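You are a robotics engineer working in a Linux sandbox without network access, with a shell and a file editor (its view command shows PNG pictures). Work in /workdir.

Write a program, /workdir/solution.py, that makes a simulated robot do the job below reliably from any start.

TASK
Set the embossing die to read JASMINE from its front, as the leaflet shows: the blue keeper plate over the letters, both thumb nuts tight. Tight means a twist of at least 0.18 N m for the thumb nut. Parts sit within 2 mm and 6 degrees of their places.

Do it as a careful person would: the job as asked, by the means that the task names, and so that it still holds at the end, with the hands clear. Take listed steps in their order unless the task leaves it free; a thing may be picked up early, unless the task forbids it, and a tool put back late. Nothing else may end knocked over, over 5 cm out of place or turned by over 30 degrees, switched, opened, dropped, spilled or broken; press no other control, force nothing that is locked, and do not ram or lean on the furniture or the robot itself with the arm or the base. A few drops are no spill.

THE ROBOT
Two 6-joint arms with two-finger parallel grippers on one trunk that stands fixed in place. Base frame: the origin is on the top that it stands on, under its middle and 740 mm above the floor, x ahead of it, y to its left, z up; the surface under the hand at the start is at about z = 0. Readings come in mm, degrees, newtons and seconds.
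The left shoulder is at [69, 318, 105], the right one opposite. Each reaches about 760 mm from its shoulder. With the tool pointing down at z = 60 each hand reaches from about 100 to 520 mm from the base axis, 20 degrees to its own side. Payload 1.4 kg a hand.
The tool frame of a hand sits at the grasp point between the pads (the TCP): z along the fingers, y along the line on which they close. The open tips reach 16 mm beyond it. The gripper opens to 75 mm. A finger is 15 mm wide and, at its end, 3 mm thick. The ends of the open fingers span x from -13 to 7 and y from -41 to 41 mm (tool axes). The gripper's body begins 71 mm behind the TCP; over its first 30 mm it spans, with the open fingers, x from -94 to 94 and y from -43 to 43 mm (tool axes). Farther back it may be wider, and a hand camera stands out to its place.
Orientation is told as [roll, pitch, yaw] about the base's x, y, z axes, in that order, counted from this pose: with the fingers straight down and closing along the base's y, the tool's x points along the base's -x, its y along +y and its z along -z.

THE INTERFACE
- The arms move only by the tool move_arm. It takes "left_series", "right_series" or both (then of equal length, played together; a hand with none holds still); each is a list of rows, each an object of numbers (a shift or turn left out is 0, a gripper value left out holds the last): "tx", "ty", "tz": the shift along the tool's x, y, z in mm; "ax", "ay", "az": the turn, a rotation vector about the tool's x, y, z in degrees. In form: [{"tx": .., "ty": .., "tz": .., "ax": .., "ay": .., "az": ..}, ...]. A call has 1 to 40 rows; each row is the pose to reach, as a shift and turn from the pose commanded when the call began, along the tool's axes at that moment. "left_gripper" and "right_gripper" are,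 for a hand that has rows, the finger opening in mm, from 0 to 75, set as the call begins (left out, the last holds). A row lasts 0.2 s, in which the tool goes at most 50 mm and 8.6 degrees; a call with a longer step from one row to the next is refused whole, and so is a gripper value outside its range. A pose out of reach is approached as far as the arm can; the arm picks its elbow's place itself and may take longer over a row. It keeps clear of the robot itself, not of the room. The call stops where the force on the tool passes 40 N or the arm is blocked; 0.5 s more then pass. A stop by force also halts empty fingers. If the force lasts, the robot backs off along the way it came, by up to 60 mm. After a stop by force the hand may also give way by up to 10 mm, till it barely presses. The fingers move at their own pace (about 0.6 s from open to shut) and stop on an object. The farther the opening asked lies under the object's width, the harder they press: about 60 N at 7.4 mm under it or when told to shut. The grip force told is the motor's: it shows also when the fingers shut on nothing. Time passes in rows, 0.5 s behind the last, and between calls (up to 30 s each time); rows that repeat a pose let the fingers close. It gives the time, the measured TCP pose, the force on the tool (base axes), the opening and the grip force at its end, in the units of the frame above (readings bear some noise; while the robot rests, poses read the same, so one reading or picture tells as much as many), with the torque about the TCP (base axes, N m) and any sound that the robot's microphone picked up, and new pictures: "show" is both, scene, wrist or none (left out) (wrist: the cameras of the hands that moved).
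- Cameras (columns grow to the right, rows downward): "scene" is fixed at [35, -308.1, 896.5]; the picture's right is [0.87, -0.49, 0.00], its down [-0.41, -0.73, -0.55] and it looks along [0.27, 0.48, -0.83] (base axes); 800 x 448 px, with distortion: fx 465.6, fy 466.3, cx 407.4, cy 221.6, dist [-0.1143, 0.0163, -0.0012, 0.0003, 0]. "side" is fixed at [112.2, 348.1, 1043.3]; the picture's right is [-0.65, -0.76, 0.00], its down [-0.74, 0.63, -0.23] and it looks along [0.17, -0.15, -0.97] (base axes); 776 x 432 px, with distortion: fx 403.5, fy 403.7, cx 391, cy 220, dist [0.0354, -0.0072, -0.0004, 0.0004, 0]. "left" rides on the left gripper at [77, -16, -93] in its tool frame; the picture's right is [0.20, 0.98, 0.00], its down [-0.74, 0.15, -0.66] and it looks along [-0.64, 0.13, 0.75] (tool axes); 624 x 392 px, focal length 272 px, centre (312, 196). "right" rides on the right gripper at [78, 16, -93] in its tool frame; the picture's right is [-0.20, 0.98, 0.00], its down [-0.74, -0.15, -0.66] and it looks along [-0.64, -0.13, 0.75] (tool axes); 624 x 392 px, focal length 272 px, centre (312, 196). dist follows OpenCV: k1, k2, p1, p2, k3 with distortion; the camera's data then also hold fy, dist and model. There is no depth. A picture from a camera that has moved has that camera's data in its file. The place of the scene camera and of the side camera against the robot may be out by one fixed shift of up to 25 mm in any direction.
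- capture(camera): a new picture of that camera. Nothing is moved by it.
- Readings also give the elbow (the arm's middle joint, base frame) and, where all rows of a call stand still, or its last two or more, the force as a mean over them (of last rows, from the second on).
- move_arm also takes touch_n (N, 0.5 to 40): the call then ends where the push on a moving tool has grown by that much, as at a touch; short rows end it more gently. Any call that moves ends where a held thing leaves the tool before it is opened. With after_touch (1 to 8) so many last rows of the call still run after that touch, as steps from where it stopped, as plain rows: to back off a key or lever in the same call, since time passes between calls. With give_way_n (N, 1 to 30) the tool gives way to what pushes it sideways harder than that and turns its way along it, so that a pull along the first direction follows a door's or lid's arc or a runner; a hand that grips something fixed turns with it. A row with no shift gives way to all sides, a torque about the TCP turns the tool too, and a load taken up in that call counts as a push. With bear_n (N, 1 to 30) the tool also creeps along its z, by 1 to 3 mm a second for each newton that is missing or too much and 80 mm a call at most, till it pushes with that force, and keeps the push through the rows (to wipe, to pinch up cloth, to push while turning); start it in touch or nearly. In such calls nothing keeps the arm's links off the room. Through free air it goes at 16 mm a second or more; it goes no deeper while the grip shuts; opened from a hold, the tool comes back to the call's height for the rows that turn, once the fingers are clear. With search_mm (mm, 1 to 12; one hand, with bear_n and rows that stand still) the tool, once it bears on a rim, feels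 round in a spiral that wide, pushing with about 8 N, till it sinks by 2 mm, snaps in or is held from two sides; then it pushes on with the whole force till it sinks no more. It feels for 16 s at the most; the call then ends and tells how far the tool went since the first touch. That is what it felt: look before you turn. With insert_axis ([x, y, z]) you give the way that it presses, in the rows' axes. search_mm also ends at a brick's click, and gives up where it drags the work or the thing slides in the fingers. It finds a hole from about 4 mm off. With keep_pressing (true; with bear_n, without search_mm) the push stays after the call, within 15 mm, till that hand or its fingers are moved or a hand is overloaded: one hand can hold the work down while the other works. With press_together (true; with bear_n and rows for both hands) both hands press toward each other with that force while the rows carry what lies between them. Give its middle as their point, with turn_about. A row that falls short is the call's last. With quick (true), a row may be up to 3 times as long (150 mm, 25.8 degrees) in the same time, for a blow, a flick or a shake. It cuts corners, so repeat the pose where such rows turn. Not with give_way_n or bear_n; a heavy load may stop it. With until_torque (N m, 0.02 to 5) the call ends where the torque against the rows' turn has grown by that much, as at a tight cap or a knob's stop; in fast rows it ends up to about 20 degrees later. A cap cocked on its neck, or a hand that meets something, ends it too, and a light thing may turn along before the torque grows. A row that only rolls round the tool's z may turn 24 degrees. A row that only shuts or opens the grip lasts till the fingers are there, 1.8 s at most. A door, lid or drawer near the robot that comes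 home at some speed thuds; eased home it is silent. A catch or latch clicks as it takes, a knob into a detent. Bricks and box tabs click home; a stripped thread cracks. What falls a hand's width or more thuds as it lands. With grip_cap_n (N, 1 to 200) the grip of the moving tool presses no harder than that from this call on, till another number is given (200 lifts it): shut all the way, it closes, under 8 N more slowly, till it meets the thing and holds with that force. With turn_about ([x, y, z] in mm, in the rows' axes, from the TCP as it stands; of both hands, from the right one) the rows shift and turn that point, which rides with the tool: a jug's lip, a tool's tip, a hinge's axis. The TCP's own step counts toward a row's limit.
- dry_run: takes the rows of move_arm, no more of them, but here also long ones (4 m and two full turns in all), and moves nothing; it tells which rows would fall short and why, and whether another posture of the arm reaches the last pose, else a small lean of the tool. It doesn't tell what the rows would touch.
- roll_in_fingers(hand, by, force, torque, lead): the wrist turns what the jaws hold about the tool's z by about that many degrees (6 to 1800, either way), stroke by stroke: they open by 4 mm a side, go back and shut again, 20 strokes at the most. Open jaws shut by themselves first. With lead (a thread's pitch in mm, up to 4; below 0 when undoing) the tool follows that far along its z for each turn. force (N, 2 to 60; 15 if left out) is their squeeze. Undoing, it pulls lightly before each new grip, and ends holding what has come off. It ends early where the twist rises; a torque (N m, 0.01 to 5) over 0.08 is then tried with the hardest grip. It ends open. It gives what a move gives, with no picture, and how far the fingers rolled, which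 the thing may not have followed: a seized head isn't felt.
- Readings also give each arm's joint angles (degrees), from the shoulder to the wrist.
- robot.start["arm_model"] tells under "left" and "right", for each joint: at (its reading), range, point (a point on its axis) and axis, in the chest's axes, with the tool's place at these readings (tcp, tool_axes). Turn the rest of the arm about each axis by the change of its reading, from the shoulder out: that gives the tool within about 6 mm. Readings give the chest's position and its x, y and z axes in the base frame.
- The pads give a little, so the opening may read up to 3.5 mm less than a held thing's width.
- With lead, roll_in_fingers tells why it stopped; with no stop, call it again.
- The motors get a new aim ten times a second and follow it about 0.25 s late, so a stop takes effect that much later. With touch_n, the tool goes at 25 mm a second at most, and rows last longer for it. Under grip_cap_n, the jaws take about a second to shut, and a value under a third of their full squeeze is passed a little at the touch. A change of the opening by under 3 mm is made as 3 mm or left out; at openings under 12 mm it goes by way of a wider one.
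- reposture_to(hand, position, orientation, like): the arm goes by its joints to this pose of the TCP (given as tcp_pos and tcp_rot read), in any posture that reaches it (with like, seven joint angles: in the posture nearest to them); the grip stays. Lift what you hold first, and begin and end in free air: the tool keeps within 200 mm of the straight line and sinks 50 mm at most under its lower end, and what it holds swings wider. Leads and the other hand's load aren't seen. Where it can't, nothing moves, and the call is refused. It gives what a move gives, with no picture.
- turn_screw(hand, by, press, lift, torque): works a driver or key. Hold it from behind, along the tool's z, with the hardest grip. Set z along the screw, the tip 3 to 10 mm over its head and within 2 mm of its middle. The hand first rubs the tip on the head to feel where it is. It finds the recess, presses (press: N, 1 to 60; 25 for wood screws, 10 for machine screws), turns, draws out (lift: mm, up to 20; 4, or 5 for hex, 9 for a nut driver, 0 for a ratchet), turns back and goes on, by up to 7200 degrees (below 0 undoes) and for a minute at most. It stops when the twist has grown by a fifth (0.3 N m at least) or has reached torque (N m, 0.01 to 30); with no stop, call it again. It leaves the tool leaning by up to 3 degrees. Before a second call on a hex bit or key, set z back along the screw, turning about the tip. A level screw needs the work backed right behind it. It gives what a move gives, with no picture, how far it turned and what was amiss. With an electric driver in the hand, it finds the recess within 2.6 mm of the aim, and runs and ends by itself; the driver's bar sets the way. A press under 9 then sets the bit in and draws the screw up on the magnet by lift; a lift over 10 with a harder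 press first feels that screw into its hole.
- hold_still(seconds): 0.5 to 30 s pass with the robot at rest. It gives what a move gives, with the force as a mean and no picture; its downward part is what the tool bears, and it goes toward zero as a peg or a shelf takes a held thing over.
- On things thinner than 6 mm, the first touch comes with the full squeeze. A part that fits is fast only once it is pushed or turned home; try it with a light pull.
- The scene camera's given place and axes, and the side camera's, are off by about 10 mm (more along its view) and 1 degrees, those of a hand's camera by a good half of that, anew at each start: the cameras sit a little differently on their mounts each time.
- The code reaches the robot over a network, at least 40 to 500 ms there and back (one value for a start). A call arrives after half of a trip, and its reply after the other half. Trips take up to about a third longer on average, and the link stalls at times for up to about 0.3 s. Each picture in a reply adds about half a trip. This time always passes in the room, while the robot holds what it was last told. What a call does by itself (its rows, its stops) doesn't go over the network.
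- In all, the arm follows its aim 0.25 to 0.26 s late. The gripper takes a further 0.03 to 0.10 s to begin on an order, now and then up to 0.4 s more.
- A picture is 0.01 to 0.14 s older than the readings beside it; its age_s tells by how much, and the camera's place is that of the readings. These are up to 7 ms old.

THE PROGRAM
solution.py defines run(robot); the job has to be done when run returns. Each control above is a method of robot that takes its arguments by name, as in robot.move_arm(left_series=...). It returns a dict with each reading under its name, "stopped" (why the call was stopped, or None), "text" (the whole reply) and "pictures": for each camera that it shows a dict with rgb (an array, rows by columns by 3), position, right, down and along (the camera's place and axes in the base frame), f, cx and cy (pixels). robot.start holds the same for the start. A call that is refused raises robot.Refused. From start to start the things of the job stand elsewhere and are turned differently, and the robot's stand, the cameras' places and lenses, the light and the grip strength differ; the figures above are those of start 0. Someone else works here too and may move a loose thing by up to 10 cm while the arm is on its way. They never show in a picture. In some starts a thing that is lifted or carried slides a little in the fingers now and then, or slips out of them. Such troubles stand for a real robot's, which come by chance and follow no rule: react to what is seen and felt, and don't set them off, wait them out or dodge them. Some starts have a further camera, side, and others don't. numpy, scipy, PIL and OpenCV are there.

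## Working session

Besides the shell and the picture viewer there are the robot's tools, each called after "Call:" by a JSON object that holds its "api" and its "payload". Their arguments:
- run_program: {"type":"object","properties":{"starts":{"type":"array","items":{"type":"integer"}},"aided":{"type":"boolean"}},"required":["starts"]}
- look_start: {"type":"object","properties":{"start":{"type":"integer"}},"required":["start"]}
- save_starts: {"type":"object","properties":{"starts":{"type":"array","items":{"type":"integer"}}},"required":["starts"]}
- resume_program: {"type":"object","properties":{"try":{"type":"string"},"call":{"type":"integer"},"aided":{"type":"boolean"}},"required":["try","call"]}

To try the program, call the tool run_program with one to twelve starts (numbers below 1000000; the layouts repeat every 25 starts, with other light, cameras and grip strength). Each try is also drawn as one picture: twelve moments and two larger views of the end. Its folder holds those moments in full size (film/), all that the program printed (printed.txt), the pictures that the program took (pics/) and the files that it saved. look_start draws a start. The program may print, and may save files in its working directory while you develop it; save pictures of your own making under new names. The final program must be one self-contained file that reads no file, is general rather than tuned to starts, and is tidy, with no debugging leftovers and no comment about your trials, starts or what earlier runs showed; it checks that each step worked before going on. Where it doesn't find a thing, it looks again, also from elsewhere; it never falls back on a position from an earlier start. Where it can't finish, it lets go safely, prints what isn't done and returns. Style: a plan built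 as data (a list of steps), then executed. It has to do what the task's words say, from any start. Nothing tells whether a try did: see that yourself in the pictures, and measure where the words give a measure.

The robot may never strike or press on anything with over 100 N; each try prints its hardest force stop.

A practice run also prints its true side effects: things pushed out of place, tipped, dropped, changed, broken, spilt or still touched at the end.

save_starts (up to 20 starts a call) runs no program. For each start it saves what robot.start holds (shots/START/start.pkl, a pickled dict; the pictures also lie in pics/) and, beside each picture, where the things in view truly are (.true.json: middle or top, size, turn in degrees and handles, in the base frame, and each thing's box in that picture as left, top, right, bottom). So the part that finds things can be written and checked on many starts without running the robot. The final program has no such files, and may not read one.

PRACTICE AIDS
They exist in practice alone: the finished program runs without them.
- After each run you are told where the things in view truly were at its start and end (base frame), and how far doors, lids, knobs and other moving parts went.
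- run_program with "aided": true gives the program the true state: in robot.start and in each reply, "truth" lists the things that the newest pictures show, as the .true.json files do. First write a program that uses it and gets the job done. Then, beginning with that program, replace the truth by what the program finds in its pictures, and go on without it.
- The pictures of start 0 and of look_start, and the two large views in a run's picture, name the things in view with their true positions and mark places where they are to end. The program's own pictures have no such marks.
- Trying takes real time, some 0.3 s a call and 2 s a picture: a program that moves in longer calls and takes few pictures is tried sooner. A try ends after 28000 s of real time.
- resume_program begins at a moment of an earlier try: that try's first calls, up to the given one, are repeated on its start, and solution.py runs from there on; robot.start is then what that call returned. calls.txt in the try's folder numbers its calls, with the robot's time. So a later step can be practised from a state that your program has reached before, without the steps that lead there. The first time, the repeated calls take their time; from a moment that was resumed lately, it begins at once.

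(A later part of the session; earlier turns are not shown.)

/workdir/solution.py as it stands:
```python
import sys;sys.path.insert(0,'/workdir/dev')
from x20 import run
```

```bash
cd /workdir; ls; wc -l src/*; cat build.sh
```

```text
build.sh
dev
pics
runs
shots
solution.py
src
start0
     7 src/00_head.py
    92 src/10_geo.py
    44 src/20_arm.py
   119 src/30_view.py
   141 src/32_edges.py
   160 src/34_shapes.py
    35 src/35_patterns.py
    51 src/36_fingers.py
   121 src/40_room.py
   335 src/50_hand.py
   107 src/60_grasp.py
    93 src/65_fallen.py
   374 src/70_bench.py
   443 src/80_job.py
   156 src/90_plan.py
  2278 total
#!/bin/sh
# build.sh final -> self-contained solution.py ; build.sh dev "CFG args" -> harness
cd /workdir
if [ "$1" = final ]; then cat src/*.py > solution.py; else
printf "import sys;sys.path.insert(0,'/workdir/dev')\nfrom harness import run,CFG\nCFG.update(%s)\n" "${2:-views=True}" > solution.py; fi
```

```bash
cd /workdir; cat src/00_head* src/10_geo* src/20_arm* src/40_room* src/50_hand*
```

```text
"""Sets the embossing die to read JASMINE, lays the keeper plate over the letters and tightens both thumb nuts.

The fixed cameras give rough places, and the hands' cameras the exact ones. The bolted-down die serves to learn how far
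the arms' readings are off. The plan is a list of steps (SURVEY and assembly, at the end of the file); each step checks
its own result and is tried again after a trouble.
"""

import contextlib
import copy
import functools
import itertools

import cv2
import numpy as np
from scipy.optimize import least_squares, linear_sum_assignment
from scipy.sparse.csgraph import dijkstra
from scipy.spatial.transform import Rotation

# ---------------------------------------------------------------- poses (mm, degrees, 4 x 4 matrices, also in stacks)

UP = np.array([0.0, 0.0, 1.0])
TOOL_DOWN = np.diag([-1.0, 1.0, -1.0])


def rot(vector):
    vector = np.radians(np.asarray(vector, float))
    angle = np.linalg.norm(vector, axis=-1)[..., None, None] + 1e-12
    cross = np.zeros(vector.shape + (3,))
    cross[..., [2, 0, 1], [1, 2, 0]], cross[..., [1, 2, 0], [2, 0, 1]] = vector, -vector
    return np.eye(3) + np.sin(angle) / angle * cross + (1 - np.cos(angle)) / angle ** 2 * cross @ cross


def rot_vector(matrix):
    matrix = matrix[..., :3, :3]
    return np.degrees(Rotation.from_matrix(matrix.reshape(-1, 3, 3)).as_rotvec()).reshape(matrix.shape[:-1])


def pose(position=(0, 0, 0), axes=np.eye(3)):
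    result = np.zeros(np.broadcast_shapes(np.shape(position)[:-1], np.shape(axes)[:-2]) + (4, 4))
    result[..., :3, :3], result[..., :3, 3], result[..., 3, 3] = axes, position, 1
    return result


def flat(x, y, z, yaw=0.0):
    """A level pose."""
    return pose(np.stack(np.broadcast_arrays(x, y, z), -1), rot(np.multiply.outer(yaw, UP)))


def inverse(p):
    return np.linalg.inv(p)


def apply(p, points):
    points = np.asarray(points, float)
    return points @ np.swapaxes(p[..., :3, :3], -1, -2) + (p[..., None, :3, 3] if p.ndim > 2 and points.ndim > 1
                                                           else p[..., :3, 3])


def shifted(p, shift):
    """The pose moved along the base's axes."""
    return pose(p[..., :3, 3] + np.asarray(shift, float), p[..., :3, :3])


def nudge(step):
    """The small pose for six numbers: a shift and a rotation vector."""
    return pose(step[..., :3], rot(step[..., 3:6]))


def gap(a, b):
    """Shift and turn, along the base's axes, that lead from pose a to pose b."""
    turn = rot_vector(b[..., :3, :3] @ np.swapaxes(a[..., :3, :3], -1, -2))
    return np.concatenate([b[..., :3, 3] - a[..., :3, 3], turn], -1)


def moved(p, step):
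    """The pose after a shift and a turn about its own origin, both along the base's axes."""
    return pose(p[..., :3, 3] + step[..., :3], rot(step[..., 3:6]) @ p[..., :3, :3])


def yaw_of(p):
    return np.degrees(np.arctan2(p[1, 0], p[0, 0]))


def lean_of(p):
    return np.degrees(np.arccos(np.clip(p[2, 2], -1, 1)))


def wrap(angle, period=360.0):
    return (angle + period / 2) % period - period / 2


def norm(vector):
    return float(np.linalg.norm(vector))


def grid(xs, ys, z):
    return np.array([(x, y, z) for x in xs for y in ys], float)


# ---------------------------------------------------------------- the arms' geometry

SIDES = {"left": 1, "right": -1}
JOINT_LIMITS = np.array([[-148, 173], [-88, 118], [2, 175], [-88, 88], [2, 178], [-118, 118]], float)
JOINT_ZEROS = np.array([0, 0, 90, 0, 90, 0.0])
FLANGE = pose((131, 0, -44), np.array([[0, 0, 1], [0, 1, 0], [-1, 0, 0]]))


def joint_layout(side):
    """Where each joint sits on the link before it, and its axis."""
    s = SIDES[side]
    return (np.array([(60, 300 * s, 105), (20, 0, 0), (0, 0, 264), (245, 0, 60), (74, 0, 0), (35.3, 0, 0)]),
            np.array([(0, 0, -s), (0, 1, 0), (0, 1, 0), (0, 1, 0), (0, 0, s), (-s, 0, 0)], float))


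def link_poses(side, joints):
    """The poses of the six links and of the tool."""
    places, axes = joint_layout(side)
    steps = pose(places, rot(axes * (joints - JOINT_ZEROS)[..., None]))
    links = list(itertools.accumulate(np.moveaxis(steps, -3, 0), np.matmul))
    return links + [links[-1] @ FLANGE]


def solve_joints(side, tool):
    """The joint angles, elbow up, for a pose of the tool; NaN where it is out of reach."""
    s, x, z = SIDES[side], tool[..., :3, 0], tool[..., :3, 2]
    wrist = tool[..., :3, 3] - 166.3 * z - 44 * x - joint_layout(side)[0][0]
    swing = np.arctan2(wrist[..., 1], wrist[..., 0])
    outward = np.stack([np.cos(swing), np.sin(swing), 0 * swing], -1)
    yaw = np.arcsin(np.clip((z * np.cross(UP, outward)).sum(-1), -1, 1))
    pitch = np.arctan2(-z[..., 2], (z * outward).sum(-1))
    out = np.hypot(wrist[..., 0], wrist[..., 1]) - 20 - 74 * np.cos(pitch)
    up = wrist[..., 2] + 74 * np.sin(pitch)
    upper, fore = 264.0, np.hypot(245, 60)
    cosine = (out ** 2 + up ** 2 - upper ** 2 - fore ** 2) / (2 * upper * fore)
    bend = np.arccos(np.where(np.abs(cosine) <= 1, cosine, np.nan))
    shoulder = np.arctan2(out, up) - np.arctan2(fore * np.sin(bend), upper + fore * np.cos(bend))
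    elbow = bend + np.arctan2(60, 245)
    back = np.sin(pitch)[..., None] * outward + np.cos(pitch)[..., None] * UP
    roll = np.arctan2((x * np.cross(back, z)).sum(-1), -(x * back).sum(-1))
    return np.degrees(np.stack([-s * swing, shoulder, elbow, pitch - shoulder - elbow + np.pi / 2,
                                np.pi / 2 + s * yaw, -s * roll], -1))


# ---------------------------------------------------------------- the things on the bench, and room to move

SOLIDS = {
    "die": [(-126, 126, -32, 32, -DIE_TOP, 0), (-150, 150, -16, 16, -DIE_TOP, -12)]
           + [(x - 4, x + 4, -4, 4, 0, STUD_HEIGHT) for x in STUDS],
    "tray": [(-140, 140, -68, 68, 0, 4)] + [(-140, 140, y - 3, y + 3, 0, 14) for y in (-65, 65)]
            + [(x - 3, x + 3, -68, 68, 0, 14) for x in (-137, 137)],
    "block": [(-8, 8, -12, 12, 0, 8.3), (-8, 8, -9, 9, 7, 29)],
    "rest": [(-91, 91, -7, 7, 0, 14)] + [(x - 6, x + 6, -36, 36, 0, 14) for x in (-85, 85)],
    "plate": PLATE_BOXES,
    "nut": [(-13.5, 13.5, -13.5, 13.5, 0, NUT_TOP)],
    "leaflet": [(-210, 210, 0.49 * z - 64, 127 - 0.2 * z, z, z + 19) for z in range(0, 266, 19)],
    "pole": [(-42, 42, -42, 42, 0, 75), (-22, 22, -22, 22, 0, 900)],
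}
# Balls (x, y, z, radius) that cover a finger, y counted outward from its pad, and the rest of the hand.
FINGER_BALLS = np.array([(x, y, z, r) for xs, y, z, r in (
    ((4.5, -3), 1.5, 14.3, 2), ((4, -4, -11), 2.3, 6, 3), ((3, -8, -19), 3, -4, 4), ((2, -13, -27), 4, -15, 5.5),
    ((0, -19, -37), 7, -28, 8), ((-3, -26, -48), 10, -43, 11), ((-5, -30, -56, -80), 11, -60, 14)) for x in xs])
HAND_BALLS = np.array([(x, y, -82, 13) for x in (-77, -53, -29, -5) for y in (-35, 35)]
                      + [(x, y, -98, 27) for x in (-66, -20) for y in (-16, 16)]
                      + [(-44, 0, -130, 42), (-44, 0, -170, 45), (25, 0, -108, 20), (52, 0, -106, 20)]
                      + [(84, y, -95, 11.5) for y in (-20, 0, 20)] + [(72, y, -108, 19) for y in (-15, 15)], float)
LINK_BALLS = [(1, (0, 0, z), 52) for z in (66, 132, 198)] + [(2, (0, 0, 0), 58)] \
    + [(2, (x, 0, 60), 50) for x in (45, 95, 145, 195, 245)] + [(3, (60, 0, 0), 52)]


class Thing:
    """Something on the bench. Its margin tells how far off its pose may be."""

    def __init__(self, kind, where, margin=0.0, letter=None):
        self.kind, self.pose, self.margin, self.letter = kind, where, margin, letter
        self.seat = None  # its place on the die, once it is there
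        self.fallen = False  # it may lie any way up, and on top of other things

    def __str__(self):
        return f"letter {self.letter or 'block'}" if self.kind == "block" else self.kind

    @property
    def toppled(self):
        return self.fallen and self.kind in STANCES

    @property
    def middle(self):
        return apply(self.pose, MIDDLES[self.kind] * UP)

    def balls(self):
        """Balls that cover the thing while it is carried."""
        if self.kind == "plate":
            return np.array([(x, y, 4, 6) for x in np.linspace(-119, 119, 13) for y in (-19, 19)])
        return np.array([(0, 0, 9, 13.0), (0, 0, 19 if self.kind == "block" else 9, 12)])

    def distance(self, points):
        boxes = np.array(SOLIDS[self.kind], float).reshape(-1, 3, 2)
        outside = np.abs(apply(inverse(self.pose), points)[..., None, :] - boxes.mean(2)) - np.ptp(boxes, axis=2) / 2
        distances = np.linalg.norm(np.maximum(outside, 0), axis=-1) + np.minimum(outside.max(-1), 0)
        return distances.min(-1) - self.margin

    def shape(self, held=False):
        if self.kind == "block":
            return block_shape(None if self.fallen else self.letter, ANY if held else LIGHT)
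        return {"die": die_shape, "plate": plate_shape, "nut": nut_shape}[self.kind]

    def hides(self, points, eye):
        local = inverse(self.pose)
        return behind_boxes(apply(local, points), apply(local, eye), SOLIDS[self.kind], 0.5)


def corners_of(boxes):
    return np.array([corner for box in boxes for corner in itertools.product(*np.reshape(box, (3, 2)))])


def apart(thing, other):
    return norm(thing.pose[:2, 3] - other.pose[:2, 3])


def arm_balls(links, tools, opening, extra=()):
    """Centres and radii of balls that cover an arm; extra balls ride with its tool."""
    finger = FINGER_BALLS + (0, opening / 2, 0, 0)
    hand = np.vstack([finger, finger * (1, -1, 1, 1), HAND_BALLS, *extra])
    centres = [apply(tools, hand[:, :3])] + [apply(links[k], at)[:, None] for k, at, _ in LINK_BALLS]
    return np.concatenate(centres, 1), np.r_[hand[:, 3], [radius for _, _, radius in LINK_BALLS]]


def clearance(centres, radii, things, others=None, wary=0.0, enough=60.0):
    """For each set of balls: how far it keeps from the bench top, the things and other balls; wary swells the things."""
    free = np.minimum(centres[..., 2] - radii, enough)
    for thing in things:
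        extent = norm(np.abs(np.reshape(SOLIDS[thing.kind], (-1, 3, 2))).max((0, 2))) + thing.margin + enough
        near = np.linalg.norm(centres - thing.pose[:3, 3], axis=-1) - radii < extent
        if near.any():
            free[near] = np.minimum(free[near], thing.distance(centres[near]) - radii[np.nonzero(near)[1]] - wary)
    for centre, radius in zip(*others) if others else ():
        free = np.minimum(free, np.linalg.norm(centres - centre, axis=-1) - radii - radius)
    return free.min(1)


def between(a, b, step):
    return np.linspace(a, b, int(np.abs(b - a).max() / step) + 2)


def shortest_way(nodes, passable):
    """The cheapest chain of passable joint-space legs from the first node to the last, or None."""
    costs = np.linalg.norm((nodes[:, None] - nodes) * (1, 1, 0.8, 0.5, 0.4, 0.25), axis=-1) + 4
    checked = set()
    for _ in range(400):
        total, before = dijkstra(costs, indices=0, return_predecessors=True)
        if not np.isfinite(total[-1]):
            return None
        chain = [len(nodes) - 1]
        while chain[0]:
            chain.insert(0, before[chain[0]])
        for leg in zip(chain, chain[1:]):
            if leg not in checked and not passable(nodes[leg[0]], nodes[leg[1]]):
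                costs[leg] = np.inf
                break
            checked.add(leg)
        else:
            return nodes[chain]
    return None


# ---------------------------------------------------------------- one arm and its hand

# What is wrong with an arm's readings: six joint offsets, six sags, six plays,
# an offset of the tool, and a shift of the base.
ERROR_MEAN = np.r_[np.zeros(12), -0.2, np.zeros(14)]
ERROR_SPREAD = np.array([1.5, 1.5, 2, 3.5, 3, 2.5, 0.01, 0.6, 0.6, 0.8, 0.8, 0.4,
                         0.15, 0.1, 0.1, 0.1, 0.15, 0.15, 1.2, 1.2, 1.5, 0.5, 0.5, 0.5, 5, 5, 0.5])
LAG = np.array([0.2, 0.7, 0.5, 0.45, 0.3, 0.4])  # how far friction keeps the joints behind their command
TREMOR = np.array([0.3, 0.7, -0.7, 0.55, 0.4, 0.5])  # a shake of the joints that just overcomes it
STIFFNESS = np.array([80, 80, 80, 10, 10, 10]) * np.radians(1000)  # N mm a degree
WEIGHTS = {"block": 0.4, "nut": 0.7, "plate": 1.85}


class Trouble(Exception):
    """A step did not go as it should."""


class Unreachable(Trouble):
    """An arm cannot get to a pose, and has not set out."""


def levers(side, joints, point=(0, 0, 0)):
    """The torque on each joint from a unit weight at a point of the tool."""
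    links = link_poses(side, joints)
    return np.stack([(apply(link, axis) - link[..., :3, 3]) * np.cross(UP, apply(links[-1], point) - link[..., :3, 3])
                     for link, axis in zip(links, joint_layout(side)[1])], -2).sum(-1)


def joint_errors(side, joints, errors, push=0.0):
    return errors[..., :6] + errors[..., 6:12] * levers(side, joints) / 300 + errors[..., 12:18] * push


def true_tool(side, joints, errors, push=0.0):
    tool = link_poses(side, joints + joint_errors(side, joints, errors, push))[-1] @ nudge(errors[..., 18:24])
    return shifted(tool, errors[..., 24:])


def camera_of(picture):
    return pose(picture["position"], Rotation.from_matrix(
        np.array([picture[k] for k in ("right", "down", "along")]).T).as_matrix())


class Hand:
    """Moves an arm in true poses, and keeps track of its readings, its command and what it holds."""

    def __init__(self, robot, side, things):
        self.robot, self.side, self.things = robot, side, things
        self.other, self.load = None, None
        self.hold, self.source = None, None  # the load's pose in the tool's frame, and where it was taken from
        self.parked, self.doubt = False, 4.0  # doubt: by how many degrees the tool may be misread
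        self.errors, self.command, self.anchored = ERROR_MEAN, None, False
        self.note(robot.start)
        self.command = self.reading
        self.mount = self.told_mount = inverse(self.reading) @ camera_of(robot.start["pictures"][side])
        self.goal, self.open_view = self.tool, View(robot.start["pictures"][side])
        mask_fingers(self.open_view, self.mount, 75)

    def note(self, reply):
        def told(name):
            return reply[f"{self.side}_{name}"]
        self.reply, self.width, self.force = reply, told("gripper_width"), np.array(told("wrist_force"))
        self.torque = np.array(told("wrist_torque"))
        axes = Rotation.from_euler("xyz", told("tcp_rot"), degrees=True).as_matrix() @ TOOL_DOWN
        self.reading = pose(told("tcp_pos"), axes)
        self.joints = solve_joints(self.side, self.reading)
        if not np.isfinite(self.joints).all():
            self.joints = np.delete(np.array(told("joint angles"), float), 2)
        self.push = np.zeros(6) if self.command is None else np.nan_to_num(
            np.tanh((solve_joints(self.side, self.command) - self.joints) / 0.3))

    @property
    def tool(self):
        return true_tool(self.side, self.joints, self.errors, self.push)

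    @property
    def base(self):
        return joint_layout(self.side)[0][0]

    def aim(self, tool):
        """The joint readings at which the tool truly has this pose."""
        joints = solve_joints(self.side, shifted(tool, -self.errors[24:]) @ inverse(nudge(self.errors[18:24])))
        return joints - joint_errors(self.side, joints - self.errors[:6], self.errors)

    # -------- what is possible

    def balls(self, joints, opening=None, loaded=True):
        load = self.load if loaded else None
        extra = [np.c_[apply(self.hold, load.balls()[:, :3]), load.balls()[:, 3]]] if load else []
        joints = np.atleast_2d(joints)
        return arm_balls(link_poses(self.side, joints + self.errors[:6]), true_tool(self.side, joints, self.errors),
                         self.width if opening is None else opening, extra)

    def room(self, joints, opening=None, ignore=(), alone=False, wary=0.0):
        """How far the arm keeps from everything, in each of these postures; alone leaves out the other arm and the load."""
        centres, radii = self.other.balls(self.other.joints)
        others = None if alone else (centres[0][radii > 18], radii[radii > 18] + 25)
        things = [thing for thing in self.things if thing not in (self.load, self.other.load, *ignore)]
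        return clearance(*self.balls(joints, opening, not alone), things, others, wary)

    def sees(self, tools, points):
        """For each pose of the tool: the share of the points that its camera has in view past the open fingers."""
        pixels = self.open_view.pixels(apply(inverse(tools @ self.mount), points))
        return View.sample(self.open_view.clear, pixels).mean(1)

    def leeway(self, joints):
        """How many degrees each posture keeps from the ends of the joints' ranges and from a straight elbow."""
        limits = JOINT_LIMITS + np.array([0, 0, 17, 0, 8, 0])[:, None] * (1, 0) - np.eye(6)[4][:, None] * (0, 8)
        return np.nan_to_num(np.minimum(joints - limits[:, 0], limits[:, 1] - joints).min(-1), nan=-99)

    def eased(self, tool, slack=0.0):
        """The pose or, to bring it within reach, one that leans a little or lies up to slack mm nearer."""
        outward = rot((0, 0, np.degrees(np.arctan2(*(tool[:2, 3] - self.base[:2])[::-1]))))[:, 0]
        back, lean, _ = grid(np.linspace(0, slack, 7), (0, 3, -3, 6, -6, 10, -10), 0).T
        tools = moved(tool, np.c_[np.outer(-back, outward), np.outer(lean, np.cross(outward, UP))])
        return tools[np.argmin(back / 5 + np.abs(lean) + 20 * np.maximum(2 - self.leeway(self.aim(tools)), 0))]

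    def way_to(self, goal):
        """Postures that lead from the present one to the goal without coming close to anything."""
        ends = np.array([self.joints, goal])
        tools, rooms = true_tool(self.side, ends, self.errors), self.room(ends)

        def passable(a, b, wanted=22):
            postures = between(a, b, 1.2)
            away = np.linalg.norm(link_poses(self.side, postures)[-1][:, None, :3, 3]
                                  - link_poses(self.side, ends)[-1][:, :3, 3], axis=-1)
            return (self.room(postures) >= np.minimum((rooms - 1.5 + wanted * away / 180).min(1), wanted)).all()

        if passable(*ends):
            return ends
        nodes = []
        for tool, joints in zip(tools, ends):
            inward = (self.base - tool[:3, 3]) * (1, 1, 0)
            steps = [up * UP + back * inward / norm(inward) for up in (30, 70, 140, 230) for back in (0, 60, 140)]
            steps += [shift + 30 * UP for shift in grid((-70, 0, 70), (-70, 0, 70), 0)]
            nodes += list(self.aim(shifted(tool, steps)))
            nodes += [(joints[0], *bend, 90, joints[5])
                      for bend in ((-25, 135, 60), (-10, 90, 70), (15, 55, 70), (-15, 65, 65), (-30, 70, 45))]
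        nodes = np.vstack([nodes, np.random.default_rng(0).uniform(
            (ends[:, 0].min() - 25, -35, 45, 0, 70, -90), (ends[:, 0].max() + 25, 45, 145, 85, 110, 90), (60, 6))])
        nodes = nodes[self.leeway(nodes) > 2]
        nodes = np.vstack([ends[0], nodes[self.room(nodes) > min(0, rooms.min())], goal])
        for wanted in (22, 7):
            way = shortest_way(nodes, functools.partial(passable, wanted=wanted))
            if way is not None:
                return way
        raise Unreachable(f"the {self.side} arm finds no free way")

    # -------- moving

    def play(self, poses, opening=None, may_stop=False, **options):
        """Run rows through these poses, which are given as the arm reads them."""
        self.anchor()
        if opening is not None:
            options[f"{self.side}_gripper"] = float(opening)
        ends = np.concatenate([self.command[None], poses])
        parts = (np.linalg.norm(gap(ends[:-1], ends[1:]).reshape(-1, 2, 3), axis=2) / (48, 8.3)).max(1) // 1 + 1
        poses = [moved(a, gap(a, b) * (k + 1) / n) for a, b, n in zip(ends, ends[1:], parts) for k in range(int(n))]
        for first in range(0, len(poses), 40):
            part = np.array(poses[first:first + 40])
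            steps = inverse(self.command) @ part
            rows = [dict(zip(("tx", "ty", "tz", "ax", "ay", "az"), row))
                    for row in np.c_[steps[:, :3, 3], rot_vector(steps)].tolist()]
            reply = self.robot.move_arm(**{f"{self.side}_series": rows}, **options)
            self.command = part[-1]
            self.note(reply)
            if reply["stopped"] or "out of reach" in reply["text"]:
                self.anchored = False
            if reply["stopped"]:
                if not may_stop:
                    raise Trouble(f"the {self.side} arm was stopped: {reply['stopped']}")
                return reply["stopped"]
        return None

    def anchor(self):
        """After a call that fell short: command the pose that is read, so that the command is known again."""
        if not self.anchored:
            angles = Rotation.from_matrix(self.reading[:3, :3] @ TOOL_DOWN).as_euler("xyz", degrees=True)
            self.command = self.reading
            with contextlib.suppress(self.robot.Refused):
                self.note(self.robot.reposture_to(hand=self.side, position=self.reading[:3, 3].tolist(),
                                                  orientation=angles.tolist(), like=self.reply[f"{self.side}_joint angles"]))
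                self.anchored = True

    def drive(self, postures, press=0.0, **options):
        """One row for each posture, commanded so that the soft joints bear the load and press down with press."""
        if self.load:
            postures = postures - WEIGHTS[self.load.kind] * levers(self.side, postures, self.hold[:3, 3]) / STIFFNESS
        postures = postures + press * levers(self.side, postures, TIP) / STIFFNESS
        return self.play(link_poses(self.side, postures)[-1], **options)

    def follow(self, postures, step=30.0, **options):
        """Move through postures, with rows of at most step mm that start and end gently and lead the friction."""
        postures = np.vstack([between(a, b, 0.5)[:-1] for a, b in zip(postures, postures[1:])] + [postures[-1]])
        poses = link_poses(self.side, postures)[-1]
        gaps = gap(poses[:-1], poses[1:])
        length = np.r_[0, np.cumsum(np.maximum.reduce([
            np.linalg.norm(gaps[:, :3], axis=1) / step, np.linalg.norm(gaps[:, 3:], axis=1) / 7,
            np.abs(np.diff(postures, axis=0)).max(1) / 8]))]
        count = int(length[-1]) + 2
        marks = np.clip((np.arange(count + 1) - 0.5) / (count - 1), 0, 1) * length[-1]
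        rows = np.stack([np.interp(marks, length, postures[:, k]) for k in range(6)], 1)
        leads = itertools.accumulate(np.diff(rows, axis=0), lambda lead, change: np.clip(lead + 4 * change, -LAG, LAG),
                                     initial=np.zeros(6))
        return self.drive(rows[1:] + np.array(list(leads))[1:], **options)

    def travel(self, tool, parking=False, **options):
        """Move the tool to a pose by a free way, with the other arm parked."""
        goal = self.aim(tool)
        if self.leeway(goal) < 0:
            raise Unreachable(f"the {self.side} arm cannot reach that far")
        if not parking:
            self.other.park()
        self.goal, self.parked = tool, False
        self.follow(self.way_to(goal), 25.0 if self.load else 40.0, **options)
        if not self.anchored or np.abs(self.joints - goal).max() > 2.5:
            self.anchored = False
            self.follow(np.array([self.joints, goal]), 10.0)

    def park(self):
        """Draw the arm back to its own side."""
        if not self.parked:
            postures = np.array([(-swing, -18, 108, 65, 90, 0) for swing in (50, 70, 90, 110)], float)
            best = postures[np.argmax(self.room(postures, 75, alone=True))]
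            self.travel(true_tool(self.side, best, self.errors), parking=True)
            self.parked = True

    def line(self, start, end, count):
        postures = self.aim(moved(start, np.linspace(0, 1, count + 1)[:, None] * gap(start, end)))
        if self.leeway(postures[1:]).min() < -1.5:
            raise Unreachable(f"the {self.side} arm cannot reach that far")
        return np.where(np.isfinite(postures), postures, self.joints)

    def glide(self, tool, step=10.0, **options):
        """Move the tool in a straight line."""
        postures = self.line(self.tool, tool, int(norm(gap(self.tool, tool)) / 8) + 1)
        self.goal = tool
        return self.follow(postures, step, **options)

    def rise(self, height, step=8.0, **options):
        self.glide(self.eased(shifted(self.tool, height * UP)), step, **options)

    def settle(self, tool, within=1.0, height=1.5, tries=4):
        """Bring the tool to a pose close by: a dying tremor shakes off the joints' friction."""
        tremor = np.r_[np.linspace(2.4, 0.7, 11) * (-1) ** np.arange(11), 0][:, None] * TREMOR
        aim = tool
        for attempt in range(tries):
            miss = gap(self.tool, tool)
            if norm(miss[:2]) < within and abs(miss[2]) < height and norm(miss[3:]) < within:
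                break
            aim = moved(aim, 0.8 * miss) if attempt else aim
            self.drive(self.line(self.tool, aim, 1)[-1] + tremor)
        self.goal = tool

    def grip(self, opening, **options):
        self.anchor()
        self.play([self.command] * 2, opening, **options)

    def look(self):
        self.anchor()
        self.play([self.command], show="wrist")
        view = View(self.reply["pictures"][self.side], self.tool @ self.mount)
        view.opening = self.width
        mask_fingers(view, self.mount, self.width)
        return view

    def look_from(self, tool):
        self.travel(tool, opening=75)
        if self.mount is self.told_mount:
            self.learn_mount()
        return self.look()

    def learn_mount(self):
        """Find the camera's place on the tool, from the fingers nearly shut and open."""
        views = []
        for opening in (16, 75):
            self.grip(opening)
            views.insert(0, self.look())
            views[0].clear[:] = 1
        mount, share = find_mount(views, self.told_mount)
        self.mount = mount if share > 0.4 else self.told_mount.copy()


class Calibration:
    """Learns the arms' errors from sightings of things that lie level at a known height, and of the fixed die."""

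    def __init__(self, hands):
        self.hands, self.sightings, self.die = hands, [], None

    def add(self, hand, found, height, is_die=False):
        if sum(s[0] is hand and s[3] == is_die and norm(s[1] - hand.joints) < 6 for s in self.sightings) >= 2:
            return
        lever = np.eye(6)
        lever[:3, 3:] = np.radians(np.cross(np.eye(3), found.pose[:3, 3] - hand.tool[:3, 3]).T)
        spread = 6 * np.linalg.inv(found.information + np.eye(6) / 400) \
            + lever @ np.diag(np.array([0.5, 0.5, 0.6, 0.2, 0.2, 0.2]) ** 2) @ lever.T
        if not is_die:
            spread += np.diag([1e6, 1e6, 0, 0, 0, 1e6])
        elif self.die is None:
            self.die = np.r_[found.pose[:2, 3], yaw_of(found.pose)]
        self.sightings.append((hand, hand.joints, hand.push, is_die, inverse(hand.tool) @ found.pose,
                               flat(*found.pose[:2, 3], height, yaw_of(found.pose)),
                               np.linalg.inv(np.linalg.cholesky(spread))))
        self.solve()

    def turn_die(self):
        """The die turns out to stand the other way round."""
        half_turn = flat(0, 0, 0, 180)
        self.die[2] += 180
        self.sightings = [(*s[:4], s[4] @ half_turn, s[5] @ half_turn, s[6]) for s in self.sightings]

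    def misses(self, errors, dies):
        result = []
        for k, hand in enumerate(self.hands):
            own = [s[1:] for s in self.sightings if s[0] is hand]
            if own:
                joints, push, is_die, seen, level, weight = map(np.array, zip(*own))
                seen = true_tool(hand.side, joints, errors[:, k, None], push) @ seen
                result.append((weight @ gap(np.where(is_die[:, None, None], dies, level), seen)[..., None])[..., 0])
        return np.concatenate(result, 1)

    def solve(self):
        state = np.r_[self.hands[0].errors, self.hands[1].errors, np.zeros(3) if self.die is None else self.die]
        mean, prior = np.r_[ERROR_MEAN, ERROR_MEAN, state[-3:]], np.r_[ERROR_SPREAD, ERROR_SPREAD, [1e3] * 3] ** -2.0
        for turn in range(4):
            states = state + np.vstack([0 * state, 0.01 * np.eye(len(state))])
            misses = self.misses(states[:, :-3].reshape(len(states), 2, -1),
                                 flat(states[:, -3], states[:, -2], DIE_TOP, states[:, -1])[:, None])
            trust = np.repeat(1 / (1 + (misses[0] ** 2).sum(1) / (12 if turn else 400)), 6)
            slopes = (misses[1:] - misses[0]).reshape(len(state), -1) * 100
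            state = state + np.linalg.solve((slopes * trust) @ slopes.T + np.diag(prior),
                                            prior * (mean - state) - slopes @ (trust * misses[0].ravel()))
        self.hands[0].errors, self.hands[1].errors = state[:-3].reshape(2, -1)
        self.die = None if self.die is None else state[-3:]
```

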